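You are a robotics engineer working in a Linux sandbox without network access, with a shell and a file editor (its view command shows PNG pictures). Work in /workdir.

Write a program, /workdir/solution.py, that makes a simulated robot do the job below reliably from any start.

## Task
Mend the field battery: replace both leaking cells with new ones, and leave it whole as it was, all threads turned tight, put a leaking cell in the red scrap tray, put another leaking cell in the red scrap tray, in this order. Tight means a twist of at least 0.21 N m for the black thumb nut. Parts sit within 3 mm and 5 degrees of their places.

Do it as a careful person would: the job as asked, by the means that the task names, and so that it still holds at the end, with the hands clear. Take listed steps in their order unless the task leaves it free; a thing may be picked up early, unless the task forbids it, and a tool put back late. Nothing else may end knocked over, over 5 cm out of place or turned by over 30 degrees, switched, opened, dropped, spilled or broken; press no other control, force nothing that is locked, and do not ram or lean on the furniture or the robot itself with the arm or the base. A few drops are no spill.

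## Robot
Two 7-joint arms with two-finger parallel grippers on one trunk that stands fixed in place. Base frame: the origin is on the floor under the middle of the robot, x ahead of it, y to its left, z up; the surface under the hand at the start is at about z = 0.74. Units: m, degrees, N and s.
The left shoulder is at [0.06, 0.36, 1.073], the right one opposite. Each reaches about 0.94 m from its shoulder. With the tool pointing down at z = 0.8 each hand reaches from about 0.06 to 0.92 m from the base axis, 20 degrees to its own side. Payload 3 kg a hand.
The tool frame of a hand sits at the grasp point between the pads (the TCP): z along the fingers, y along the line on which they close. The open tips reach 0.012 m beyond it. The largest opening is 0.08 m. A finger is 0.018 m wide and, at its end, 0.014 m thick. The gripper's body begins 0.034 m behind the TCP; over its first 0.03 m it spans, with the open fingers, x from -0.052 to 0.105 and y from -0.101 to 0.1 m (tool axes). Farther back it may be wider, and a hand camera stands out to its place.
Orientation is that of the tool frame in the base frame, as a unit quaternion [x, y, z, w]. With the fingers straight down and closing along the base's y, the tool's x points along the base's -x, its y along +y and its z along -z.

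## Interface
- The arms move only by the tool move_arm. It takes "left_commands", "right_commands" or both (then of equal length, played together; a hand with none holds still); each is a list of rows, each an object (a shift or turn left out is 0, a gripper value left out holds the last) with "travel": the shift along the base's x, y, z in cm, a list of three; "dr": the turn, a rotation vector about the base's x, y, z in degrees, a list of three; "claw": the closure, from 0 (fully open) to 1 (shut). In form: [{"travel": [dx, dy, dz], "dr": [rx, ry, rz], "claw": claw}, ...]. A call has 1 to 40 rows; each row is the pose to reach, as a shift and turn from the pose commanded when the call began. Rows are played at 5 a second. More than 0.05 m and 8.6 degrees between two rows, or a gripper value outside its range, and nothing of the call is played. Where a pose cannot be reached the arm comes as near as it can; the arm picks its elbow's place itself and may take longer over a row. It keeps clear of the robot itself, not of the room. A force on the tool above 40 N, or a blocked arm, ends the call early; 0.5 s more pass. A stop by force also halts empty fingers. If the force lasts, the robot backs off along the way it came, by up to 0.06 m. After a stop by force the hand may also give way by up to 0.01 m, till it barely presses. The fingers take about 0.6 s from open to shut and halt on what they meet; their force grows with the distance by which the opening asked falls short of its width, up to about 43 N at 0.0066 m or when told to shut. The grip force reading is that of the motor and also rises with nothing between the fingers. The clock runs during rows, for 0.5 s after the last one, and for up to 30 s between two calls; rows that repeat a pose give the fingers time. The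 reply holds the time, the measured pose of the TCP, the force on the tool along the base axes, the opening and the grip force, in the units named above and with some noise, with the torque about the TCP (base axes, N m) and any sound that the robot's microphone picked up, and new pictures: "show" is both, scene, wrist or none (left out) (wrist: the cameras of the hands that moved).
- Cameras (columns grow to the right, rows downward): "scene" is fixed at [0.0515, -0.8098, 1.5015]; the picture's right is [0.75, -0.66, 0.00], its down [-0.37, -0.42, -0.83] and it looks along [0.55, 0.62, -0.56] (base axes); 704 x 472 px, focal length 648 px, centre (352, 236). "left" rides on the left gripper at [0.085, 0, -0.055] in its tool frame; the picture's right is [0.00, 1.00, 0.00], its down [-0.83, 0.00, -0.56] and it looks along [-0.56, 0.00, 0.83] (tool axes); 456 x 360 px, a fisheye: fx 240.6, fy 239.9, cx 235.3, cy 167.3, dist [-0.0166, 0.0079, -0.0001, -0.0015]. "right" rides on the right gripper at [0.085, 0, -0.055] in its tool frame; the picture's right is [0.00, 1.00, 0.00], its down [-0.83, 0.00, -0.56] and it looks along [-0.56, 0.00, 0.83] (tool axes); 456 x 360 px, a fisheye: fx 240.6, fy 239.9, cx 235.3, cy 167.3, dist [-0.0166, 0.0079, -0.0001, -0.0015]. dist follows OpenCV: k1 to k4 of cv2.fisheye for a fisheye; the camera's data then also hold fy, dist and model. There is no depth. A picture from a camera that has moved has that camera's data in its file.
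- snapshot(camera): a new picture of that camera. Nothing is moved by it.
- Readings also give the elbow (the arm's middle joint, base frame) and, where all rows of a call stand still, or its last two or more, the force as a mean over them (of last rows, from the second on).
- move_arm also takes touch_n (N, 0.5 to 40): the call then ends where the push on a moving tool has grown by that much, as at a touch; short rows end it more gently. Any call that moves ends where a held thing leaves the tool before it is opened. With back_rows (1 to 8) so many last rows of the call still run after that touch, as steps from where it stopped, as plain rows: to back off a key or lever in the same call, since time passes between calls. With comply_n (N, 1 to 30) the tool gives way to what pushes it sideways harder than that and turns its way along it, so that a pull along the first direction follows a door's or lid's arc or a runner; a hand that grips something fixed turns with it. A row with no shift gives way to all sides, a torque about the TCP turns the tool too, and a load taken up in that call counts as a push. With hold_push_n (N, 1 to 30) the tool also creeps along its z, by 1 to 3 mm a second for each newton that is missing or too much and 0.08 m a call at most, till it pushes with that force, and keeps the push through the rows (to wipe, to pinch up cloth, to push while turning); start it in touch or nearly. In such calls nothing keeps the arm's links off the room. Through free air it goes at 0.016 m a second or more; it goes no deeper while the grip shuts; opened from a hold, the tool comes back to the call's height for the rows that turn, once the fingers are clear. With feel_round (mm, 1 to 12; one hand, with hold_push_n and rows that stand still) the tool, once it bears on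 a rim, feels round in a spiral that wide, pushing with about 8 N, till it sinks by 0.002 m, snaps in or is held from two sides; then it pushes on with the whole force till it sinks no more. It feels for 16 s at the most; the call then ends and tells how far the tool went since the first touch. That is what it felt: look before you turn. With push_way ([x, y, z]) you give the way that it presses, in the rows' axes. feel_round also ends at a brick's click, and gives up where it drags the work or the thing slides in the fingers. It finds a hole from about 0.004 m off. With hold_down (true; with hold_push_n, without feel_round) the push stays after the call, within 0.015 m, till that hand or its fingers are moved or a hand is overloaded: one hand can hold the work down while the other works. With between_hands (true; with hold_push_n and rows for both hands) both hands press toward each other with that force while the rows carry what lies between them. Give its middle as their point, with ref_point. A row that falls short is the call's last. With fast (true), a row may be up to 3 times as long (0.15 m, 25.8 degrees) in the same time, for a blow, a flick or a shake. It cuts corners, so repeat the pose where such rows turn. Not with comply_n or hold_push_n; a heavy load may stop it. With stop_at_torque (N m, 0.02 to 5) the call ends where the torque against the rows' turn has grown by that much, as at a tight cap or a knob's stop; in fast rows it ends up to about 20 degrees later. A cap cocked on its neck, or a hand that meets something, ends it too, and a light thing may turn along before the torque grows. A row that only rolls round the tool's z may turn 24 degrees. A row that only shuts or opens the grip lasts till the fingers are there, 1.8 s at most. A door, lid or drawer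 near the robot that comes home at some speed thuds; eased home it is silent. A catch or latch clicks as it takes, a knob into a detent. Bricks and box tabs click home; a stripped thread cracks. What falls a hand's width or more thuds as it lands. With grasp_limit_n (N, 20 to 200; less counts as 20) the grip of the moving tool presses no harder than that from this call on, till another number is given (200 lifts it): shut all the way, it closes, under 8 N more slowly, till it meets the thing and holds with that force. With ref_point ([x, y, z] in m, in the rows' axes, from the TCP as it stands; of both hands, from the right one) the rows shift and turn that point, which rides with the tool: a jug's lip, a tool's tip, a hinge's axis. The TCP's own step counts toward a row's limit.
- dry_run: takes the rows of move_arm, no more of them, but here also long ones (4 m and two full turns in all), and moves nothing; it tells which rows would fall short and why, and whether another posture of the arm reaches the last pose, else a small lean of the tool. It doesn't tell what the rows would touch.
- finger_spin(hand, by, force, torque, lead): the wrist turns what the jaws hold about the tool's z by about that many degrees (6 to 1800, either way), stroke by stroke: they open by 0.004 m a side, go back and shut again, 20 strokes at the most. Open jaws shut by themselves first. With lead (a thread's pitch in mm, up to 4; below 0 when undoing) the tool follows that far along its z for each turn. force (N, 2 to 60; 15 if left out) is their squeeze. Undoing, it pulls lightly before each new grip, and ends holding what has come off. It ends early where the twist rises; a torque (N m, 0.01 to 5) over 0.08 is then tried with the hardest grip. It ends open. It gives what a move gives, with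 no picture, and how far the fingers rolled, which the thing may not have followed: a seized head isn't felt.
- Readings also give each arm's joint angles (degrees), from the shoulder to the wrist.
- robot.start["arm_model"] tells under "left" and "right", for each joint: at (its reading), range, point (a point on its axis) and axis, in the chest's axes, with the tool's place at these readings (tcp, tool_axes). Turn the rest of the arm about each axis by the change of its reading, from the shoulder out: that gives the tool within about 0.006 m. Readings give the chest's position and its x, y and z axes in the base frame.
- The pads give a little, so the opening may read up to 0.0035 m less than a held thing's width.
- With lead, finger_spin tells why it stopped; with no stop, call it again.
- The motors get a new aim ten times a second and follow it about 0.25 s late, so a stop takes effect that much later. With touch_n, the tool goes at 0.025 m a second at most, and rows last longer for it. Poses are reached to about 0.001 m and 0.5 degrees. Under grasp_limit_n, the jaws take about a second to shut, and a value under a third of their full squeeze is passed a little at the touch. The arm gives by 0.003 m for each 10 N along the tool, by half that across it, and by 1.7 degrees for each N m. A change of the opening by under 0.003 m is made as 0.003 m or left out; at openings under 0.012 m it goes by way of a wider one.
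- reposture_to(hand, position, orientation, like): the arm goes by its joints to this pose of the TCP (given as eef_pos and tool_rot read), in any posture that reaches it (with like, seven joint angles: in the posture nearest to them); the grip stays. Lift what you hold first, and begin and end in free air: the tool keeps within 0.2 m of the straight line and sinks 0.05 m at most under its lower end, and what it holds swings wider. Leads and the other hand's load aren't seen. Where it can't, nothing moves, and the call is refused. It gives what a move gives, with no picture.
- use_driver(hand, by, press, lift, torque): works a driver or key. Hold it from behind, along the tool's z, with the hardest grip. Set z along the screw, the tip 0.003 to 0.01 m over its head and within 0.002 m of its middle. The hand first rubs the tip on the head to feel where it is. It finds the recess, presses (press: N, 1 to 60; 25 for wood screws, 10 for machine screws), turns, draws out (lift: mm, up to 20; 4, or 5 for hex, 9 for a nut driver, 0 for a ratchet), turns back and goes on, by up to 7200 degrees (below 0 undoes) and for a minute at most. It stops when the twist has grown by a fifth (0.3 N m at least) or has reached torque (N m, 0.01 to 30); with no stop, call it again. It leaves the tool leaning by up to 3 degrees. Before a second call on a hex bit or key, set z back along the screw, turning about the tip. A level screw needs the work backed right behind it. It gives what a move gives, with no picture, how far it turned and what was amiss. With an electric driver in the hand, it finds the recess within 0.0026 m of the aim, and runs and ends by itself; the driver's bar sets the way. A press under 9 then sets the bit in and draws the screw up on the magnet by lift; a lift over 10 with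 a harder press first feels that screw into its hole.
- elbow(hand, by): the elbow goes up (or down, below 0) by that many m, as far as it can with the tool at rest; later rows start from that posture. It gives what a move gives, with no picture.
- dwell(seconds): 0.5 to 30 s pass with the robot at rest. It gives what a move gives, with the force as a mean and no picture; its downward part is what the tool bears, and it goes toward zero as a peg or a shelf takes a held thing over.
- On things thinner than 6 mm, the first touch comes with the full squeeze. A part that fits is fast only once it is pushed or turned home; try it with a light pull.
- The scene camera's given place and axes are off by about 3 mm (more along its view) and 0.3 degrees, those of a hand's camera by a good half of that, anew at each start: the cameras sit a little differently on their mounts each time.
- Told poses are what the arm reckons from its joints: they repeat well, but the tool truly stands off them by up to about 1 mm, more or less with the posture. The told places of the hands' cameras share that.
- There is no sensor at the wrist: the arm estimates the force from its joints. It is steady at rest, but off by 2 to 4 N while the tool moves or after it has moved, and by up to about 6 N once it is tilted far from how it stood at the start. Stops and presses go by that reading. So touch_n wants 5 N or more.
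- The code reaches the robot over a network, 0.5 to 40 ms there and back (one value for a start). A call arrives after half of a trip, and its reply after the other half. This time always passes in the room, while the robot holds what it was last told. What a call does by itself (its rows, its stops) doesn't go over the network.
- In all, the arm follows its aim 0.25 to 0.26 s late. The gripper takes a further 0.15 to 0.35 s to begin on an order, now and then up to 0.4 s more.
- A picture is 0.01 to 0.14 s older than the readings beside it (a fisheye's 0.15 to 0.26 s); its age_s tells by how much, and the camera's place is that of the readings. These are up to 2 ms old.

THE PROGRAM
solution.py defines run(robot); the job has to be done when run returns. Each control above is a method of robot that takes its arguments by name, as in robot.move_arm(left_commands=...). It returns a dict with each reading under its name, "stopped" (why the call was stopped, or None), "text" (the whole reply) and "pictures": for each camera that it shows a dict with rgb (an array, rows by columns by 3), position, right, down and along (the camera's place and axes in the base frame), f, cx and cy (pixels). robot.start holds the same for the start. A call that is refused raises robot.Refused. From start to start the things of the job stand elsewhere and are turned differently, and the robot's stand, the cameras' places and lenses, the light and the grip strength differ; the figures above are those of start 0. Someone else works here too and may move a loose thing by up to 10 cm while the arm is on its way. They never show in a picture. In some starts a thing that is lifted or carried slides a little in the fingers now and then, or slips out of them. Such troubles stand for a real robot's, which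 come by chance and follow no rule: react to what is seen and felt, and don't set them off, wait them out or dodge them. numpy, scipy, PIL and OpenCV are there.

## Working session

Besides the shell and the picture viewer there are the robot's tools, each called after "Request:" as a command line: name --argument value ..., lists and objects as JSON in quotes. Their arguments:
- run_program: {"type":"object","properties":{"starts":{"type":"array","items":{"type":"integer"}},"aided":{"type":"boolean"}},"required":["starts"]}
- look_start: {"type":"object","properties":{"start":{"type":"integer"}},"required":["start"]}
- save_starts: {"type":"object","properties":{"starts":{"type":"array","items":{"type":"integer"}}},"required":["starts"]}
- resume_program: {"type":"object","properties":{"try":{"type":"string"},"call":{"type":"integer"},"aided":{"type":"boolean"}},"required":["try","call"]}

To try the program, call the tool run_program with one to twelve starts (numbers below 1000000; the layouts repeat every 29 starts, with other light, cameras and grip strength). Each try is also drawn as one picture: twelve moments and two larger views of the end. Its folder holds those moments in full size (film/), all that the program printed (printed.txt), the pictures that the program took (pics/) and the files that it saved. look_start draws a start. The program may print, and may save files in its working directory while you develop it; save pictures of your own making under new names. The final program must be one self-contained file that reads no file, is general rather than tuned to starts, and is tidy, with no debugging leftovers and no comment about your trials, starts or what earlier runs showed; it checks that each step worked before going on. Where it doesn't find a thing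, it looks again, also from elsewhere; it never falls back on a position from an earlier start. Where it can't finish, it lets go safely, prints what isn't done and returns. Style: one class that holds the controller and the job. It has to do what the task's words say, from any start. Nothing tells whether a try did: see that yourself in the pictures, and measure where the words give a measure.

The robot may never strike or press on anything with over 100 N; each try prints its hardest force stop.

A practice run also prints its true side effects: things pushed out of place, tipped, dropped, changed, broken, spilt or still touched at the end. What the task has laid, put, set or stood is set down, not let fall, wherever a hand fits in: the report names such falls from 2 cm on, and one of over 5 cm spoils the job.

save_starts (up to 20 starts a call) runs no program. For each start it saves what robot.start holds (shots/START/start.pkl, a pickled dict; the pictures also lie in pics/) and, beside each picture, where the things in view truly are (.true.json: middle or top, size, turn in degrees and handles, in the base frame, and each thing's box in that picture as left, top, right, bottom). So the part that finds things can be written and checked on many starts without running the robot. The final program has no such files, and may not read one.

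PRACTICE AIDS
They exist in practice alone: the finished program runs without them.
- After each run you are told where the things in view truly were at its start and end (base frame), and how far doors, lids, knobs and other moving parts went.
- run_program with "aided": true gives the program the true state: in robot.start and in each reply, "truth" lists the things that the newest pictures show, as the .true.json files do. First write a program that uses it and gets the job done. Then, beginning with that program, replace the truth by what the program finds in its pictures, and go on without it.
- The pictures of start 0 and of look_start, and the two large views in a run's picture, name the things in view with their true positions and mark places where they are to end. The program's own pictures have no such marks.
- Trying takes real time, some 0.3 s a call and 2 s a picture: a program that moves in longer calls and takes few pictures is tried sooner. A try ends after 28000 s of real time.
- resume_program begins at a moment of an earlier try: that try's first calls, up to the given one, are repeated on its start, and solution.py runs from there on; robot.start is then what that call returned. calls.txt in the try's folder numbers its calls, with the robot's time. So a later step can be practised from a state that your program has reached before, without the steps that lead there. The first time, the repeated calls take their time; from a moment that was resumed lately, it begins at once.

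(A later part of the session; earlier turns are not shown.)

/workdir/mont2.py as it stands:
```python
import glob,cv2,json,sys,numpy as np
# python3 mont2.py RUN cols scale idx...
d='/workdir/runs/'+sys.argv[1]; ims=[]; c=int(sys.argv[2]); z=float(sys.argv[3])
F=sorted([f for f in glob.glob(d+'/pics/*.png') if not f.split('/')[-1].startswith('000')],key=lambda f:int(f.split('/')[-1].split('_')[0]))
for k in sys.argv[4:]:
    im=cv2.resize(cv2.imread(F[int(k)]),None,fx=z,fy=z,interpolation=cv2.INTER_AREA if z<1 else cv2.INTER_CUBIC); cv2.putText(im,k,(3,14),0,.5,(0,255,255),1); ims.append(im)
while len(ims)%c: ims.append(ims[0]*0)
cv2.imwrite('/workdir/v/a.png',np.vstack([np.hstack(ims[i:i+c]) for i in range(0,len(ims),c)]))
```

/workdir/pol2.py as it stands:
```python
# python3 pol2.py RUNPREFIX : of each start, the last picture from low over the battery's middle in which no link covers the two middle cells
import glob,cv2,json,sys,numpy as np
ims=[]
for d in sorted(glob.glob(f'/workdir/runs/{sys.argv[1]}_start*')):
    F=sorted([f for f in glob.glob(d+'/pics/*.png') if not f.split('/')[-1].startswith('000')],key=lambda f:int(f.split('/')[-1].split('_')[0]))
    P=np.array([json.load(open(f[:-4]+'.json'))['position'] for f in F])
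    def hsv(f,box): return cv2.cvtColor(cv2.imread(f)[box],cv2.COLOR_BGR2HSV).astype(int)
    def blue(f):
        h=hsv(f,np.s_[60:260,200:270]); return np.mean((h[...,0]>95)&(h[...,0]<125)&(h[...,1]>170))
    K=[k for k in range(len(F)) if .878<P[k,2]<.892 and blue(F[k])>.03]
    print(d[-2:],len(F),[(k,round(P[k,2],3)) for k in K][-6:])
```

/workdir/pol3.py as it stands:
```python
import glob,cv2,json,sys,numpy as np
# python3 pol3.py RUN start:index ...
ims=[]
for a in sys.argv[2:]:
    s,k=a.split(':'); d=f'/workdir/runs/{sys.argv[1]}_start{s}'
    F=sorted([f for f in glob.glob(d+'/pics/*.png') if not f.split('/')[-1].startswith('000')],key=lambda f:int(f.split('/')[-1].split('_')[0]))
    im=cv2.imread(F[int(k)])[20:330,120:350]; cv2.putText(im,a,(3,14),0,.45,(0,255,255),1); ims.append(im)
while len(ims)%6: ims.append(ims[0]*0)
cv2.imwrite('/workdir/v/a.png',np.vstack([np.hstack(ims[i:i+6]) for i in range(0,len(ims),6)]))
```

Request:
run_program --starts '[72,73,74,75,76,77,78,79,80,81,82,83]'

```text
start 72: the program ran to its end; ended at 913 s after 608 calls; force stops 1, the hardest at 40 N; side effects: none; picture: runs/046_start72/film.png
truly, at the start (base frame, m): blue dry cell middle [0.635, 0.065, 0.778], turned -90.0 degrees; blue dry cell middle [0.635, 0.019, 0.778], turned -90.0 degrees; blue dry cell middle [0.528, -0.039, 0.77], turned -172.0 degrees; blue dry cell middle [0.616, -0.341, 0.776], turned -91.0 degrees; blue dry cell middle [0.635, -0.119, 0.778], turned -90.0 degrees; blue dry cell middle [0.635, -0.165, 0.778], turned -90.0 degrees; yellow cell link middle [0.635, 0.042, 0.819], turned -90.0 degrees; yellow cell link middle [0.635, -0.05, 0.819], turned -90.0 degrees; yellow cell link middle [0.635, -0.142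, 0.819], turned -90.0 degrees; clamp bar middle [0.635, -0.05, 0.82], turned -90.0 degrees; black thumb nut middle [0.635, 0.11, 0.833], turned -90.0 degrees; black thumb nut middle [0.635, -0.21, 0.833], turned -90.0 degrees; leaking cell middle [0.635, -0.027, 0.778], turned -90.0 degrees; leaking cell middle [0.635, -0.073, 0.778], turned -90.0 degrees; cells scrap top [0.638, 0.237, 0.744], turned -97.0 degrees; red scrap tray middle [0.638, 0.237, 0.76], turned -97.0 degrees
truly, at the end (base frame, m): blue dry cell middle [0.634, 0.065, 0.778], turned -90.0 degrees; blue dry cell middle [0.634, 0.019, 0.778], turned -90.0 degrees; blue dry cell middle [0.635, -0.028, 0.778], turned -97.0 degrees; blue dry cell middle [0.634, -0.074, 0.778], turned -91.0 degrees; blue dry cell middle [0.634, -0.119, 0.778], turned -90.0 degrees; blue dry cell middle [0.634, -0.165, 0.778], turned -90.0 degrees; yellow cell link middle [0.634, 0.041, 0.819], turned -90.0 degrees; yellow cell link middle [0.634, -0.051, 0.819], turned -91.0 degrees; yellow cell link middle [0.634, -0.143, 0.819], turned -89.0 degrees; clamp bar middle [0.634, -0.05, 0.82], turned -90.0 degrees; black thumb nut middle [0.635, 0.11, 0.833], turned 19.0 degrees; black thumb nut middle [0.635, -0.21, 0.833], turned 73.0 degrees; leaking cell middle [0.641, 0.264, 0.774], turned -88.0 degrees; leaking cell middle [0.635, 0.211, 0.774], turned -59.0 degrees; cells scrap top [0.638, 0.237, 0.744], turned -97.0 degrees; spare cell block middle [0.616, -0.373, 0.755], turned -91.0 degrees
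A nut is tight at 0.35 N m.
A nut is tight at 0.65 N m.
The battery is mended, both cells are in the tray.

start 73: the program ran to its end; ended at 924 s after 613 calls; force stops 0; side effects: none; picture: runs/046_start73/film.png
truly, at the start (base frame, m): blue dry cell middle [0.685, 0.065, 0.778], turned -90.0 degrees; blue dry cell middle [0.685, 0.019, 0.778], turned -90.0 degrees; blue dry cell middle [0.765, -0.135, 0.77], turned 30.0 degrees; blue dry cell middle [0.79, -0.337, 0.776], turned -102.0 degrees; blue dry cell middle [0.685, -0.119, 0.778], turned -90.0 degrees; blue dry cell middle [0.685, -0.165, 0.778], turned -90.0 degrees; yellow cell link middle [0.685, 0.042, 0.819], turned -90.0 degrees; yellow cell link middle [0.685, -0.05, 0.819], turned -90.0 degrees; yellow cell link middle [0.685, -0.142, 0.819], turned -90.0 degrees; clamp bar middle [0.685, -0.05, 0.82], turned -90.0 degrees; black thumb nut middle [0.685, 0.11, 0.833], turned -90.0 degrees; black thumb nut middle [0.685, -0.21, 0.833], turned -90.0 degrees; leaking cell middle [0.685, -0.027, 0.778], turned -90.0 degrees; leaking cell middle [0.685, -0.073, 0.778], turned -90.0 degrees; cells scrap top [0.728, 0.282, 0.744], turned -91.0 degrees; spare cell block middle [0.784, -0.368, 0.755], turned -102.0 degrees
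truly, at the end (base frame, m): blue dry cell middle [0.685, 0.065, 0.778], turned -91.0 degrees; blue dry cell middle [0.685, 0.019, 0.778], turned -91.0 degrees; blue dry cell middle [0.684, -0.027, 0.778], turned 8.0 degrees; blue dry cell middle [0.684, -0.073, 0.778], turned -74.0 degrees; blue dry cell middle [0.683, -0.119, 0.778], turned -91.0 degrees; blue dry cell middle [0.683, -0.165, 0.778], turned -90.0 degrees; yellow cell link middle [0.685, 0.042, 0.819], turned -91.0 degrees; yellow cell link middle [0.684, -0.05, 0.819], turned -90.0 degrees; yellow cell link middle [0.682, -0.142, 0.819], turned -91.0 degrees; clamp bar middle [0.683, -0.05, 0.82], turned -91.0 degrees; black thumb nut middle [0.686, 0.11, 0.833], turned 14.0 degrees; black thumb nut middle [0.683, -0.21, 0.833], turned 113.0 degrees; leaking cell middle [0.726, 0.31, 0.774], turned -135.0 degrees; leaking cell middle [0.727, 0.257, 0.774], turned -133.0 degrees; cells scrap top [0.728, 0.282, 0.744], turned -91.0 degrees
A nut is tight at 0.54 N m.
A nut is tight at 0.60 N m.
The battery is mended, both cells are in the tray.

start 74: the program ran to its end; ended at 949 s after 626 calls; force stops 0; side effects: none; picture: runs/046_start74/film.png
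truly, at the start (base frame, m): blue dry cell middle [0.635, 0.065, 0.778], turned -90.0 degrees; blue dry cell middle [0.635, 0.019, 0.778], turned -90.0 degrees; blue dry cell middle [0.543, -0.006, 0.77], turned -130.0 degrees; blue dry cell middle [0.785, -0.23, 0.776], turned -128.0 degrees; blue dry cell middle [0.635, -0.119, 0.778], turned -90.0 degrees; blue dry cell middle [0.635, -0.165, 0.778], turned -90.0 degrees; yellow cell link middle [0.635, 0.042, 0.819], turned -90.0 degrees; yellow cell link middle [0.635, -0.05, 0.819], turned -90.0 degrees; yellow cell link middle [0.635, -0.142, 0.819], turned -90.0 degrees; clamp bar middle [0.635, -0.05, 0.82], turned -90.0 degrees; black thumb nut middle [0.635, 0.11, 0.833], turned -90.0 degrees; black thumb nut middle [0.635, -0.21, 0.833], turned -90.0 degrees; leaking cell middle [0.635, -0.027, 0.778], turned -90.0 degrees; leaking cell middle [0.635, -0.073, 0.778], turned -90.0 degrees; cells scrap top [0.507, 0.199, 0.744], turned -111.0 degrees; spare cell block middle [0.765, -0.255, 0.755], turned -128.0 degrees
truly, at the end (base frame, m): blue dry cell middle [0.634, 0.066, 0.778], turned -90.0 degrees; blue dry cell middle [0.634, 0.02, 0.778], turned -91.0 degrees; blue dry cell middle [0.634, -0.026, 0.778], turned -40.0 degrees; blue dry cell middle [0.634, -0.072, 0.778], turned -99.0 degrees; blue dry cell middle [0.633, -0.118, 0.778], turned -91.0 degrees; blue dry cell middle [0.632, -0.164, 0.778], turned -90.0 degrees; yellow cell link middle [0.634, 0.043, 0.819], turned -91.0 degrees; yellow cell link middle [0.633, -0.049, 0.819], turned -90.0 degrees; yellow cell link middle [0.632, -0.141, 0.819], turned -91.0 degrees; clamp bar middle [0.633, -0.049, 0.82], turned -90.0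 degrees; black thumb nut middle [0.635, 0.111, 0.833], turned 66.0 degrees; black thumb nut middle [0.632, -0.209, 0.833], turned 126.0 degrees; leaking cell middle [0.516, 0.226, 0.774], turned -75.0 degrees; leaking cell middle [0.496, 0.175, 0.774], turned -135.0 degrees; cells scrap top [0.507, 0.199, 0.744], turned -111.0 degrees; red scrap tray middle [0.507, 0.199, 0.76], turned -111.0 degrees
A nut is tight at 0.49 N m.
A nut is tight at 0.48 N m.
The battery is mended, both cells are in the tray.

start 75: the program ran to its end; ended at 929 s after 618 calls; force stops 0; side effects: none; picture: runs/046_start75/film.png
truly, at the start (base frame, m): blue dry cell middle [0.635, 0.215, 0.778], turned -90.0 degrees; blue dry cell middle [0.635, 0.169, 0.778], turned -90.0 degrees; blue dry cell middle [0.597, -0.296, 0.77], turned 168.0 degrees; blue dry cell middle [0.756, -0.108, 0.776], turned -56.0 degrees; blue dry cell middle [0.635, 0.031, 0.778], turned -90.0 degrees; blue dry cell middle [0.635, -0.015, 0.778], turned -90.0 degrees; yellow cell link middle [0.635, 0.192, 0.819], turned -90.0 degrees; yellow cell link middle [0.635, 0.1, 0.819], turned -90.0 degrees; yellow cell link middle [0.635, 0.008, 0.819], turned -90.0 degrees; clamp bar middle [0.635, 0.1, 0.82], turned -90.0 degrees; black thumb nut middle [0.635, 0.26, 0.833], turned -90.0 degrees; black thumb nut middle [0.635, -0.06, 0.833], turned -90.0 degrees; leaking cell middle [0.635, 0.123, 0.778], turned -90.0 degrees; leaking cell middle [0.635, 0.077, 0.778], turned -90.0 degrees; cells scrap top [0.678, 0.381, 0.744], turned -92.0 degrees; red scrap tray middle [0.678, 0.381, 0.76], turned -92.0 degrees
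truly, at the end (base frame, m): blue dry cell middle [0.636, 0.215, 0.778], turned -91.0 degrees; blue dry cell middle [0.636, 0.169, 0.778], turned -91.0 degrees; blue dry cell middle [0.635, 0.122, 0.778], turned -176.0 degrees; blue dry cell middle [0.635, 0.076, 0.778], turned -26.0 degrees; blue dry cell middle [0.634, 0.031, 0.778], turned -91.0 degrees; blue dry cell middle [0.634, -0.015, 0.778], turned -90.0 degrees; yellow cell link middle [0.636, 0.192, 0.819], turned -91.0 degrees; yellow cell link middle [0.635, 0.099, 0.819], turned -91.0 degrees; yellow cell link middle [0.635, 0.008, 0.819], turned -91.0 degrees; clamp bar middle [0.636, 0.1, 0.82], turned -91.0 degrees; black thumb nut middle [0.636, 0.26, 0.833], turned 88.0 degrees; black thumb nut middle [0.633, -0.06, 0.833], turned 32.0 degrees; leaking cell middle [0.679, 0.409, 0.774], turned -90.0 degrees; leaking cell middle [0.676, 0.357, 0.774], turned -75.0 degrees; cells scrap top [0.678, 0.381, 0.744], turned -92.0 degrees; red scrap tray middle [0.678, 0.381, 0.76], turned -92.0 degrees
A nut is tight at 0.50 N m.
A nut is tight at 0.59 N m.
The battery is mended, both cells are in the tray.

start 76: the program ran to its end; ended at 936 s after 619 calls; force stops 0; side effects: none; picture: runs/046_start76/film.png
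truly, at the start (base frame, m): blue dry cell middle [0.685, 0.115, 0.778], turned -90.0 degrees; blue dry cell middle [0.685, 0.069, 0.778], turned -90.0 degrees; blue dry cell middle [0.785, -0.276, 0.77], turned 135.0 degrees; blue dry cell middle [0.632, -0.272, 0.776], turned -84.0 degrees; blue dry cell middle [0.685, -0.069, 0.778], turned -90.0 degrees; blue dry cell middle [0.685, -0.115, 0.778], turned -90.0 degrees; yellow cell link middle [0.685, 0.092, 0.819], turned -90.0 degrees; yellow cell link middle [0.685, 0.0, 0.819], turned -90.0 degrees; yellow cell link middle [0.685, -0.092, 0.819], turned -90.0 degrees; clamp bar middle [0.685, 0.0, 0.82], turned -90.0 degrees; black thumb nut middle [0.685, 0.16, 0.833], turned -90.0 degrees; black thumb nut middle [0.685, -0.16, 0.833], turned -90.0 degrees; leaking cell middle [0.685, 0.023, 0.778], turned -90.0 degrees; leaking cell middle [0.685, -0.023, 0.778], turned -90.0 degrees; cells scrap top [0.582, 0.292, 0.744], turned -114.0 degrees; spare cell block middle [0.636, -0.303, 0.755], turned -84.0 degrees
truly, at the end (base frame, m): blue dry cell middle [0.684, 0.117, 0.778], turned -91.0 degrees; blue dry cell middle [0.684, 0.071, 0.778], turned -90.0 degrees; blue dry cell middle [0.683, 0.024, 0.778], turned 133.0 degrees; blue dry cell middle [0.682, -0.022, 0.778], turned -56.0 degrees; blue dry cell middle [0.682, -0.067, 0.778], turned -91.0 degrees; blue dry cell middle [0.682, -0.113, 0.778], turned -90.0 degrees; yellow cell link middle [0.683, 0.093, 0.819], turned -91.0 degrees; yellow cell link middle [0.683, 0.001, 0.819], turned -91.0 degrees; yellow cell link middle [0.682, -0.09, 0.819], turned -90.0 degrees; clamp bar middle [0.682, 0.002, 0.82], turned -91.0 degrees; black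 thumb nut middle [0.685, 0.162, 0.833], turned 67.0 degrees; black thumb nut middle [0.682, -0.158, 0.833], turned 126.0 degrees; leaking cell middle [0.594, 0.32, 0.774], turned -90.0 degrees; leaking cell middle [0.571, 0.269, 0.774], turned -90.0 degrees; cells scrap top [0.583, 0.292, 0.744], turned -114.0 degrees; red scrap tray middle [0.583, 0.292, 0.76], turned -114.0 degrees
A nut is tight at 0.45 N m.
A nut is tight at 0.60 N m.
The battery is mended, both cells are in the tray.

start 77: the program ran to its end; ended at 1183 s after 772 calls; force stops 0; side effects: none; picture: runs/046_start77/film.png
truly, at the start (base frame, m): blue dry cell middle [0.585, 0.065, 0.778], turned -90.0 degrees; blue dry cell middle [0.585, 0.019, 0.778], turned -90.0 degrees; blue dry cell middle [0.626, -0.298, 0.77], turned 98.0 degrees; blue dry cell middle [0.477, -0.309, 0.776], turned -72.0 degrees; blue dry cell middle [0.585, -0.119, 0.778], turned -90.0 degrees; blue dry cell middle [0.585, -0.165, 0.778], turned -90.0 degrees; yellow cell link middle [0.585, 0.042, 0.819], turned -90.0 degrees; yellow cell link middle [0.585, -0.05, 0.819], turned -90.0 degrees; yellow cell link middle [0.585, -0.142, 0.819], turned -90.0 degrees; clamp bar middle [0.585, -0.05, 0.82], turned -90.0 degrees; black thumb nut middle [0.585, 0.11, 0.833], turned -90.0 degrees; black thumb nut middle [0.585, -0.21, 0.833], turned -90.0 degrees; leaking cell middle [0.585, -0.027, 0.778], turned -90.0 degrees; leaking cell middle [0.585, -0.073, 0.778], turned -90.0 degrees; cells scrap top [0.55, 0.237, 0.744], turned -106.0 degrees; red scrap tray middle [0.55, 0.237, 0.76], turned -106.0 degrees
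truly, at the end (base frame, m): blue dry cell middle [0.583, 0.064, 0.778], turned -90.0 degrees; blue dry cell middle [0.583, 0.018, 0.778], turned -90.0 degrees; blue dry cell middle [0.583, -0.028, 0.778], turned 114.0 degrees; blue dry cell middle [0.583, -0.074, 0.778], turned -73.0 degrees; blue dry cell middle [0.583, -0.12, 0.778], turned -90.0 degrees; blue dry cell middle [0.583, -0.166, 0.778], turned -90.0 degrees; yellow cell link middle [0.583, 0.041, 0.819], turned -90.0 degrees; yellow cell link middle [0.582, -0.051, 0.819], turned -90.0 degrees; yellow cell link middle [0.583, -0.143, 0.819], turned -90.0 degrees; clamp bar middle [0.583, -0.051, 0.82], turned -90.0 degrees; black thumb nut middle [0.583, 0.109, 0.833], turned 9.0 degrees; black thumb nut middle [0.584, -0.211, 0.833], turned 150.0 degrees; leaking cell middle [0.557, 0.264, 0.774], turned -75.0 degrees; leaking cell middle [0.544, 0.212, 0.774], turned -67.0 degrees; cells scrap top [0.55, 0.237, 0.744], turned -106.0 degrees; spare cell block middle [0.487, -0.34, 0.755], turned -72.0 degrees
Trouble: the bar slipped out of the fingers.
Trouble: the bar had to be moved clear first.
Trouble: the leaking cell slipped out of the fingers.
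A nut is tight at 0.56 N m.
A nut is tight at 0.54 N m.
The battery is mended, both cells are in the tray.

start 78: the program ran to its end; ended at 937 s after 621 calls; force stops 0; side effects: none; picture: runs/046_start78/film.png
truly, at the start (base frame, m): blue dry cell middle [0.585, 0.165, 0.778], turned -90.0 degrees; blue dry cell middle [0.585, 0.119, 0.778], turned -90.0 degrees; blue dry cell middle [0.627, -0.229, 0.77], turned 12.0 degrees; blue dry cell middle [0.489, -0.145, 0.776], turned -88.0 degrees; blue dry cell middle [0.585, -0.019, 0.778], turned -90.0 degrees; blue dry cell middle [0.585, -0.065, 0.778], turned -90.0 degrees; yellow cell link middle [0.585, 0.142, 0.819], turned -90.0 degrees; yellow cell link middle [0.585, 0.05, 0.819], turned -90.0 degrees; yellow cell link middle [0.585, -0.042, 0.819], turned -90.0 degrees; clamp bar middle [0.585, 0.05, 0.82], turned -90.0 degrees; black thumb nut middle [0.585, 0.21, 0.833], turned -90.0 degrees; black thumb nut middle [0.585, -0.11, 0.833], turned -90.0 degrees; leaking cell middle [0.585, 0.073, 0.778], turned -90.0 degrees; leaking cell middle [0.585, 0.027, 0.778], turned -90.0 degrees; cells scrap top [0.457, 0.35, 0.744], turned -92.0 degrees; spare cell block middle [0.49, -0.176, 0.755], turned -88.0 degrees
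truly, at the end (base frame, m): blue dry cell middle [0.584, 0.166, 0.778], turned -90.0 degrees; blue dry cell middle [0.584, 0.12, 0.778], turned -90.0 degrees; blue dry cell middle [0.584, 0.075, 0.778], turned 27.0 degrees; blue dry cell middle [0.584, 0.028, 0.778], turned -57.0 degrees; blue dry cell middle [0.584, -0.018, 0.778], turned -90.0 degrees; blue dry cell middle [0.584, -0.064, 0.778], turned -90.0 degrees; yellow cell link middle [0.584, 0.143, 0.819], turned -90.0 degrees; yellow cell link middle [0.584, 0.052, 0.819], turned -90.0 degrees; yellow cell link middle [0.584, -0.04, 0.819], turned -90.0 degrees; clamp bar middle [0.584, 0.051, 0.82], turned -90.0 degrees; black thumb nut middle [0.584, 0.211, 0.833], turned 105.0 degrees; black thumb nut middle [0.583, -0.109, 0.833], turned 66.0 degrees; leaking cell middle [0.458, 0.379, 0.774], turned -105.0 degrees; leaking cell middle [0.456, 0.325, 0.774], turned -75.0 degrees; red scrap tray middle [0.457, 0.35, 0.76], turned -92.0 degrees; spare cell block middle [0.49, -0.176, 0.755], turned -88.0 degrees
A nut is tight at 0.39 N m.
A nut is tight at 0.39 N m.
The battery is mended, both cells are in the tray.

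start 79: the program ran to its end; ended at 919 s after 607 calls; force stops 0; side effects: none; picture: runs/046_start79/film.png
truly, at the start (base frame, m): blue dry cell middle [0.585, 0.165, 0.778], turned -90.0 degrees; blue dry cell middle [0.585, 0.119, 0.778], turned -90.0 degrees; blue dry cell middle [0.503, -0.095, 0.77], turned -121.0 degrees; blue dry cell middle [0.682, -0.188, 0.776], turned -81.0 degrees; blue dry cell middle [0.585, -0.019, 0.778], turned -90.0 degrees; blue dry cell middle [0.585, -0.065, 0.778], turned -90.0 degrees; yellow cell link middle [0.585, 0.142, 0.819], turned -90.0 degrees; yellow cell link middle [0.585, 0.05, 0.819], turned -90.0 degrees; yellow cell link middle [0.585, -0.042, 0.819], turned -90.0 degrees; clamp bar middle [0.585, 0.05, 0.82], turned -90.0 degrees; black thumb nut middle [0.585, 0.21, 0.833], turned -90.0 degrees; black thumb nut middle [0.585, -0.11, 0.833], turned -90.0 degrees; leaking cell middle [0.585, 0.073, 0.778], turned -90.0 degrees; leaking cell middle [0.585, 0.027, 0.778], turned -90.0 degrees; cells scrap top [0.493, 0.331, 0.744], turned -79.0 degrees; red scrap tray middle [0.493, 0.331, 0.76], turned -79.0 degrees
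truly, at the end (base frame, m): blue dry cell middle [0.586, 0.166, 0.778], turned -91.0 degrees; blue dry cell middle [0.585, 0.12, 0.778], turned -91.0 degrees; blue dry cell middle [0.585, 0.075, 0.778], turned 148.0 degrees; blue dry cell middle [0.584, 0.028, 0.778], turned -53.0 degrees; blue dry cell middle [0.584, -0.018, 0.778], turned -91.0 degrees; blue dry cell middle [0.583, -0.064, 0.778], turned -91.0 degrees; yellow cell link middle [0.587, 0.143, 0.819], turned -91.0 degrees; yellow cell link middle [0.585, 0.051, 0.819], turned -91.0 degrees; yellow cell link middle [0.584, -0.041, 0.819], turned -91.0 degrees; clamp bar middle [0.585, 0.051, 0.82], turned -91.0 degrees; black thumb nut middle [0.587, 0.211, 0.833], turned 105.0 degrees; black thumb nut middle [0.582, -0.109, 0.833], turned 98.0 degrees; leaking cell middle [0.486, 0.358, 0.774], turned -75.0 degrees; leaking cell middle [0.496, 0.305, 0.774], turned -75.0 degrees; cells scrap top [0.493, 0.331, 0.744], turned -79.0 degrees; red scrap tray middle [0.493, 0.331, 0.76], turned -79.0 degrees
A nut is tight at 0.39 N m.
A nut is tight at 0.51 N m.
The battery is mended, both cells are in the tray.

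start 80: the program ran to its end; ended at 907 s after 608 calls; force stops 0; side effects: none; picture: runs/046_start80/film.png
truly, at the start (base frame, m): blue dry cell middle [0.585, 0.115, 0.778], turned -90.0 degrees; blue dry cell middle [0.585, 0.069, 0.778], turned -90.0 degrees; blue dry cell middle [0.49, -0.053, 0.77], turned -28.0 degrees; blue dry cell middle [0.489, -0.288, 0.776], turned -98.0 degrees; blue dry cell middle [0.585, -0.069, 0.778], turned -90.0 degrees; blue dry cell middle [0.585, -0.115, 0.778], turned -90.0 degrees; yellow cell link middle [0.585, 0.092, 0.819], turned -90.0 degrees; yellow cell link middle [0.585, 0.0, 0.819], turned -90.0 degrees; yellow cell link middle [0.585, -0.092, 0.819], turned -90.0 degrees; clamp bar middle [0.585, 0.0, 0.82], turned -90.0 degrees; black thumb nut middle [0.585, 0.16, 0.833], turned -90.0 degrees; black thumb nut middle [0.585, -0.16, 0.833], turned -90.0 degrees; leaking cell middle [0.585, 0.023, 0.778], turned -90.0 degrees; leaking cell middle [0.585, -0.023, 0.778], turned -90.0 degrees; cells scrap top [0.577, 0.327, 0.744], turned -107.0 degrees; spare cell block middle [0.485, -0.32, 0.755], turned -98.0 degrees
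truly, at the end (base frame, m): blue dry cell middle [0.585, 0.115, 0.778], turned -91.0 degrees; blue dry cell middle [0.585, 0.069, 0.778], turned -91.0 degrees; blue dry cell middle [0.584, 0.024, 0.778], turned -89.0 degrees; blue dry cell middle [0.584, -0.023, 0.778], turned -99.0 degrees; blue dry cell middle [0.583, -0.069, 0.778], turned -91.0 degrees; blue dry cell middle [0.583, -0.115, 0.778], turned -91.0 degrees; yellow cell link middle [0.585, 0.092, 0.819], turned -91.0 degrees; yellow cell link middle [0.584, 0.0, 0.819], turned -90.0 degrees; yellow cell link middle [0.583, -0.092, 0.819], turned -91.0 degrees; clamp bar middle [0.583, 0.001, 0.82], turned -91.0 degrees; black thumb nut middle [0.586, 0.16, 0.833], turned 39.0 degrees; black thumb nut middle [0.583, -0.16, 0.833], turned 143.0 degrees; leaking cell middle [0.585, 0.355, 0.774], turned -89.0 degrees; leaking cell middle [0.57, 0.302, 0.774], turned -61.0 degrees; cells scrap top [0.577, 0.327, 0.744], turned -107.0 degrees; spare cell block middle [0.485, -0.32, 0.755], turned -98.0 degrees
A nut is tight at 0.31 N m.
A nut is tight at 0.51 N m.
The battery is mended, both cells are in the tray.

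start 81: the program ran to its end; ended at 965 s after 653 calls; force stops 0; side effects: none; picture: runs/046_start81/film.png
truly, at the start (base frame, m): blue dry cell middle [0.635, 0.165, 0.778], turned -90.0 degrees; blue dry cell middle [0.635, 0.119, 0.778], turned -90.0 degrees; blue dry cell middle [0.424, -0.24, 0.77], turned -52.0 degrees; blue dry cell middle [0.713, -0.212, 0.776], turned -120.0 degrees; blue dry cell middle [0.635, -0.019, 0.778], turned -90.0 degrees; blue dry cell middle [0.635, -0.065, 0.778], turned -90.0 degrees; yellow cell link middle [0.635, 0.142, 0.819], turned -90.0 degrees; yellow cell link middle [0.635, 0.05, 0.819], turned -90.0 degrees; yellow cell link middle [0.635, -0.042, 0.819], turned -90.0 degrees; clamp bar middle [0.635, 0.05, 0.82], turned -90.0 degrees; black thumb nut middle [0.635, 0.21, 0.833], turned -90.0 degrees; black thumb nut middle [0.635, -0.11, 0.833], turned -90.0 degrees; leaking cell middle [0.635, 0.073, 0.778], turned -90.0 degrees; leaking cell middle [0.635, 0.027, 0.778], turned -90.0 degrees; cells scrap top [0.622, 0.373, 0.744], turned -118.0 degrees; red scrap tray middle [0.622, 0.373, 0.76], turned -118.0 degrees
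truly, at the end (base frame, m): blue dry cell middle [0.633, 0.167, 0.778], turned -90.0 degrees; blue dry cell middle [0.633, 0.121, 0.778], turned -90.0 degrees; blue dry cell middle [0.633, 0.075, 0.778], turned -143.0 degrees; blue dry cell middle [0.633, 0.029, 0.778], turned -90.0 degrees; blue dry cell middle [0.633, -0.017, 0.778], turned -90.0 degrees; blue dry cell middle [0.632, -0.063, 0.778], turned -90.0 degrees; yellow cell link middle [0.634, 0.144, 0.819], turned -90.0 degrees; yellow cell link middle [0.633, 0.052, 0.819], turned -91.0 degrees; yellow cell link middle [0.633, -0.04, 0.819], turned -90.0 degrees; clamp bar middle [0.633, 0.051, 0.82], turned -90.0 degrees; black thumb nut middle [0.633, 0.212, 0.833], turned 68.0 degrees; black thumb nut middle [0.632, -0.108, 0.833], turned 49.0 degrees; leaking cell middle [0.635, 0.397, 0.774], turned -89.0 degrees; leaking cell middle [0.61, 0.351, 0.774], turned -90.0 degrees; cells scrap top [0.623, 0.373, 0.744], turned -118.0 degrees; red scrap tray middle [0.623, 0.373, 0.76], turned -118.0 degrees
Trouble: the nut slipped out of the fingers.
A nut is tight at 0.40 N m.
A nut is tight at 0.44 N m.
The battery is mended, both cells are in the tray.

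start 82: the program ran to its end; ended at 1103 s after 741 calls; force stops 0; side effects: none; picture: runs/046_start82/film.png
truly, at the start (base frame, m): blue dry cell middle [0.685, 0.115, 0.778], turned -90.0 degrees; blue dry cell middle [0.685, 0.069, 0.778], turned -90.0 degrees; blue dry cell middle [0.811, -0.284, 0.77], turned -133.0 degrees; blue dry cell middle [0.643, -0.266, 0.776], turned -79.0 degrees; blue dry cell middle [0.685, -0.069, 0.778], turned -90.0 degrees; blue dry cell middle [0.685, -0.115, 0.778], turned -90.0 degrees; yellow cell link middle [0.685, 0.092, 0.819], turned -90.0 degrees; yellow cell link middle [0.685, 0.0, 0.819], turned -90.0 degrees; yellow cell link middle [0.685, -0.092, 0.819], turned -90.0 degrees; clamp bar middle [0.685, 0.0, 0.82], turned -90.0 degrees; black thumb nut middle [0.685, 0.16, 0.833], turned -90.0 degrees; black thumb nut middle [0.685, -0.16, 0.833], turned -90.0 degrees; leaking cell middle [0.685, 0.023, 0.778], turned -90.0 degrees; leaking cell middle [0.685, -0.023, 0.778], turned -90.0 degrees; cells scrap top [0.693, 0.302, 0.744], turned -54.0 degrees; spare cell block middle [0.649, -0.297, 0.755], turned -79.0 degrees
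truly, at the end (base frame, m): blue dry cell middle [0.684, 0.116, 0.778], turned -91.0 degrees; blue dry cell middle [0.684, 0.07, 0.778], turned -90.0 degrees; blue dry cell middle [0.684, 0.023, 0.778], turned -164.0 degrees; blue dry cell middle [0.683, -0.022, 0.778], turned -51.0 degrees; blue dry cell middle [0.682, -0.068, 0.778], turned -91.0 degrees; blue dry cell middle [0.682, -0.114, 0.778], turned -90.0 degrees; yellow cell link middle [0.684, 0.093, 0.819], turned -90.0 degrees; yellow cell link middle [0.683, 0.001, 0.819], turned -90.0 degrees; yellow cell link middle [0.682, -0.091, 0.819], turned -90.0 degrees; clamp bar middle [0.683, 0.0, 0.82], turned -90.0 degrees; black thumb nut middle [0.685, 0.161, 0.833], turned 19.0 degrees; black thumb nut middle [0.682, -0.159, 0.833], turned 125.0 degrees; leaking cell middle [0.677, 0.326, 0.774], turned -88.0 degrees; leaking cell middle [0.707, 0.28, 0.774], turned -122.0 degrees; cells scrap top [0.694, 0.302, 0.744], turned -54.0 degrees; spare cell block middle [0.649, -0.297, 0.755], turned -79.0 degrees
Trouble: the leaking cell slipped out of the fingers.
A nut is tight at 0.39 N m.
A nut is tight at 0.42 N m.
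Trouble: the leaking cell slipped out of the fingers.
Trouble: the leaking cell slipped out of the fingers.
The battery is mended, both cells are in the tray.

start 83: the program ran to its end; ended at 1058 s after 693 calls; force stops 0; side effects: none; picture: runs/046_start83/film.png
truly, at the start (base frame, m): blue dry cell middle [0.685, 0.115, 0.778], turned -90.0 degrees; blue dry cell middle [0.685, 0.069, 0.778], turned -90.0 degrees; blue dry cell middle [0.536, -0.194, 0.77], turned -69.0 degrees; blue dry cell middle [0.723, -0.287, 0.776], turned -58.0 degrees; blue dry cell middle [0.685, -0.069, 0.778], turned -90.0 degrees; blue dry cell middle [0.685, -0.115, 0.778], turned -90.0 degrees; yellow cell link middle [0.685, 0.092, 0.819], turned -90.0 degrees; yellow cell link middle [0.685, 0.0, 0.819], turned -90.0 degrees; yellow cell link middle [0.685, -0.092, 0.819], turned -90.0 degrees; clamp bar middle [0.685, 0.0, 0.82], turned -90.0 degrees; black thumb nut middle [0.685, 0.16, 0.833], turned -90.0 degrees; black thumb nut middle [0.685, -0.16, 0.833], turned -90.0 degrees; leaking cell middle [0.685, 0.023, 0.778], turned -90.0 degrees; leaking cell middle [0.685, -0.023, 0.778], turned -90.0 degrees; cells scrap top [0.557, 0.301, 0.744], turned -120.0 degrees; red scrap tray middle [0.557, 0.301, 0.76], turned -120.0 degrees
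truly, at the end (base frame, m): blue dry cell middle [0.684, 0.116, 0.778], turned -91.0 degrees; blue dry cell middle [0.683, 0.07, 0.778], turned -91.0 degrees; blue dry cell middle [0.683, 0.024, 0.778], turned -129.0 degrees; blue dry cell middle [0.682, -0.022, 0.778], turned -88.0 degrees; blue dry cell middle [0.682, -0.068, 0.778], turned -90.0 degrees; blue dry cell middle [0.682, -0.114, 0.778], turned -90.0 degrees; yellow cell link middle [0.684, 0.093, 0.819], turned -91.0 degrees; yellow cell link middle [0.683, 0.001, 0.819], turned -91.0 degrees; yellow cell link middle [0.683, -0.091, 0.819], turned -91.0 degrees; clamp bar middle [0.683, 0.001, 0.82], turned -91.0 degrees; black thumb nut middle [0.684, 0.161, 0.833], turned 95.0 degrees; black thumb nut middle [0.681, -0.159, 0.833], turned 59.0 degrees; leaking cell middle [0.569, 0.328, 0.774], turned -91.0 degrees; leaking cell middle [0.545, 0.279, 0.774], turned -41.0 degrees; cells scrap top [0.557, 0.301, 0.744], turned -120.0 degrees; red scrap tray middle [0.557, 0.301, 0.76], turned -120.0 degrees
Trouble: the leaking cell slipped out of the fingers.
A nut is tight at 0.39 N m.
A nut is tight at 0.59 N m.
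The battery is mended, both cells are in the tray.
```

```bash
cd /workdir; python3 pol2.py 046 | sed 's/np.float64//g'; ls runs/046_start77/film | head -20
```

```text
72 98 [(44, (0.88)), (47, (0.884)), (48, (0.883)), (53, (0.885)), (54, (0.885)), (59, (0.888))]
73 100 [(44, (0.879)), (47, (0.885)), (55, (0.885)), (56, (0.885)), (61, (0.888))]
74 102 [(44, (0.88)), (47, (0.886)), (48, (0.886)), (53, (0.885)), (54, (0.887)), (59, (0.888))]
75 101 [(44, (0.88)), (47, (0.886)), (48, (0.885)), (55, (0.886)), (56, (0.885))]
76 101 [(47, (0.884)), (53, (0.884)), (54, (0.884))]
77 140 [(86, (0.884)), (87, (0.884)), (88, (0.883)), (93, (0.888)), (104, (0.889)), (107, (0.892))]
78 101 [(44, (0.882)), (47, (0.885)), (48, (0.885)), (53, (0.884)), (54, (0.884)), (55, (0.884))]
79 98 [(44, (0.881)), (47, (0.886)), (48, (0.884)), (53, (0.885)), (54, (0.886)), (59, (0.888))]
80 98 [(44, (0.881)), (47, (0.883)), (48, (0.884)), (53, (0.886))]
81 111 [(56, (0.88)), (59, (0.885)), (60, (0.885)), (65, (0.884)), (66, (0.886))]
82 135 [(55, (0.88)), (58, (0.884)), (59, (0.885)), (64, (0.885)), (65, (0.885))]
83 120 [(58, (0.884)), (64, (0.887)), (66, (0.883)), (68, (0.883)), (74, (0.885)), (75, (0.884))]
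00_0s.png
01_60s.png
02_105s.png
03_138s.png
04_202s.png
05_289s.png
06_409s.png
07_561s.png
08_773s.png
09_906s.png
10_1059s.png
11_1183s.png
```

```bash
cd /workdir && python3 pol3.py 046 72:54 73:56 74:54 75:56 76:54 77:88 78:55 79:54 80:54 81:66 82:65 83:75 && python3 - <<'E'
import glob,cv2,numpy as np
ims=[]
for d in sorted(glob.glob('/workdir/runs/04[46]_start*')):
    im=cv2.imread(sorted(glob.glob(d+'/film/*.png'))[-1]); im=cv2.resize(im,(352,236),interpolation=cv2.INTER_AREA); cv2.putText(im,d[-2:],(3,16),0,.55,(0,255,255),2); ims.append(im)
cv2.imwrite('/workdir/v/b.png',np.vstack([np.hstack(ims[i:i+4]) for i in range(0,24,4)]))
E
```

```text
(no output)
```

View /workdir/v/a.png

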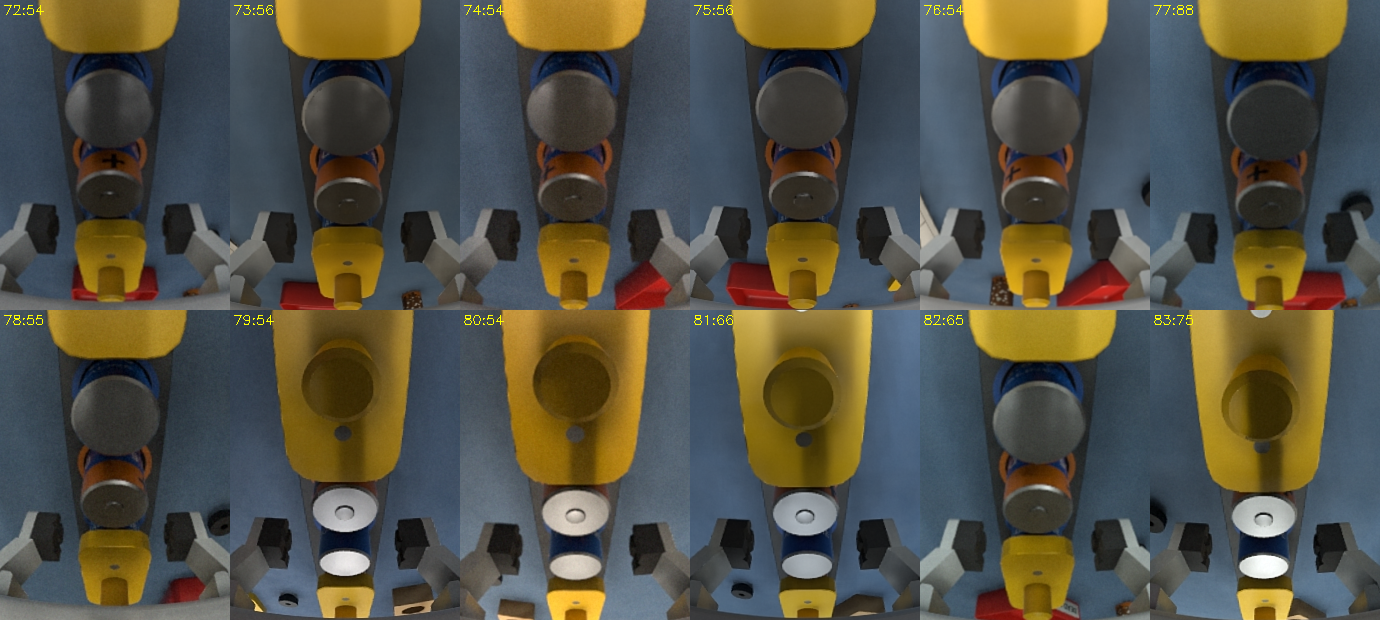

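View /workdir/v/b.png

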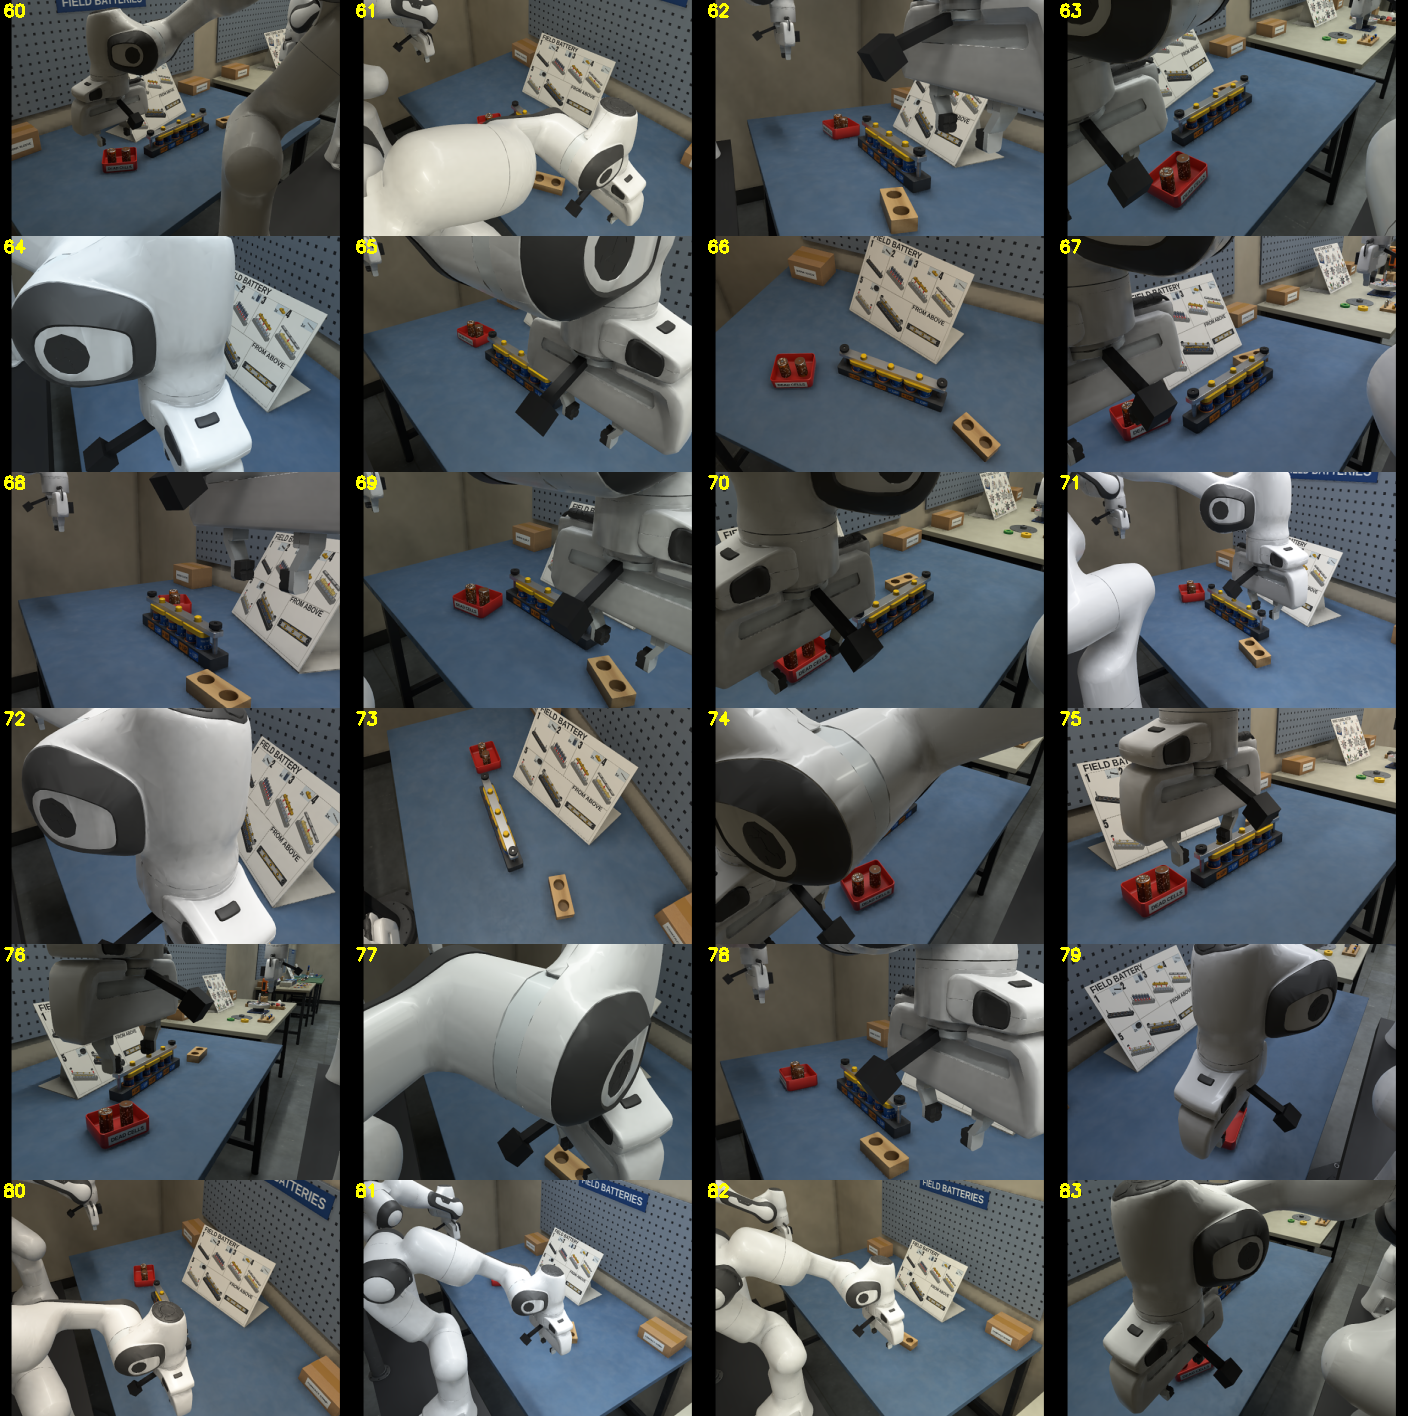

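```bash
cd /workdir && python3 pol3.py 046 79:46 79:52 79:54 80:46 80:52 80:54 81:58 81:64 81:66 83:67 83:73 83:75
```

```text
(no output)
```

View /workdir/v/a.png

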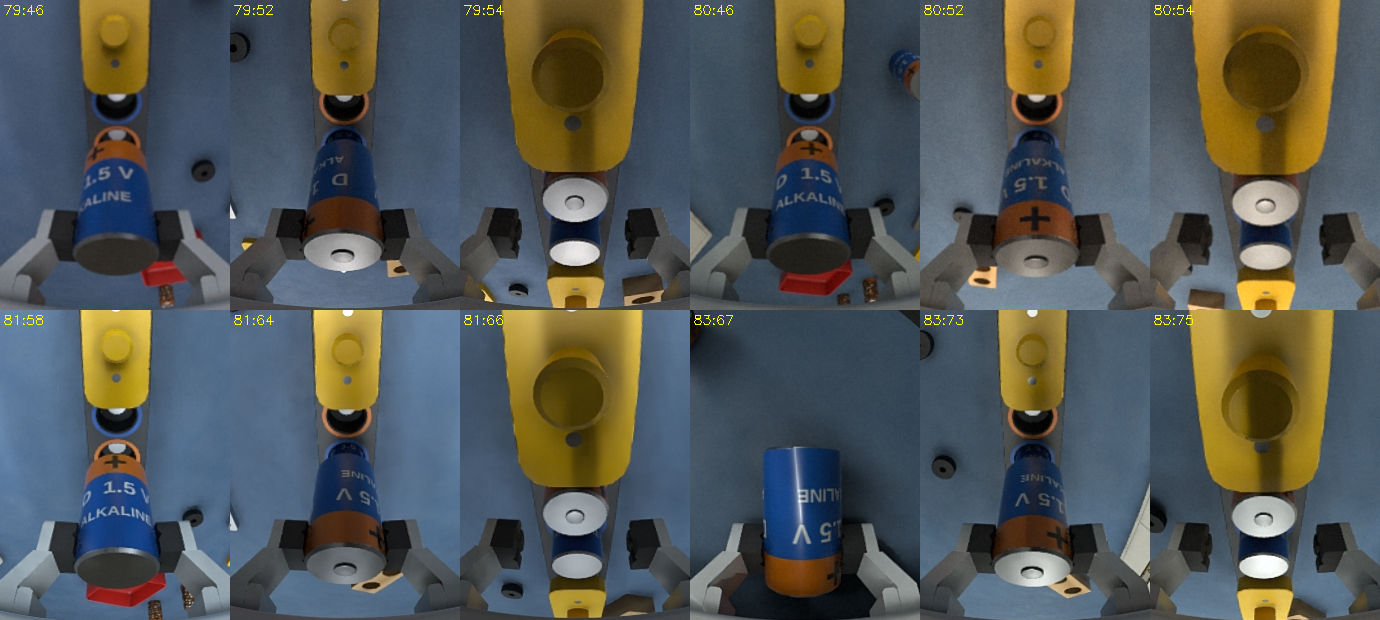

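```bash
cd /workdir && cmp solution.py runs/046_start83/solution.py && cmp solution.py runs/044_start60/solution.py && echo identical; grep -n -i "truth\|open(\|pickle\|np.save\|imwrite\|debug\|trial\|start [0-9]" solution.py; grep -c "^class " solution.py; awk 'length>120' solution.py | wc -l
```

```text
identical
1
0
```

```bash
cd /workdir && python3 mont2.py 046_start83 6 0.5 $(seq 33 68)
```

```text
(no output)
```

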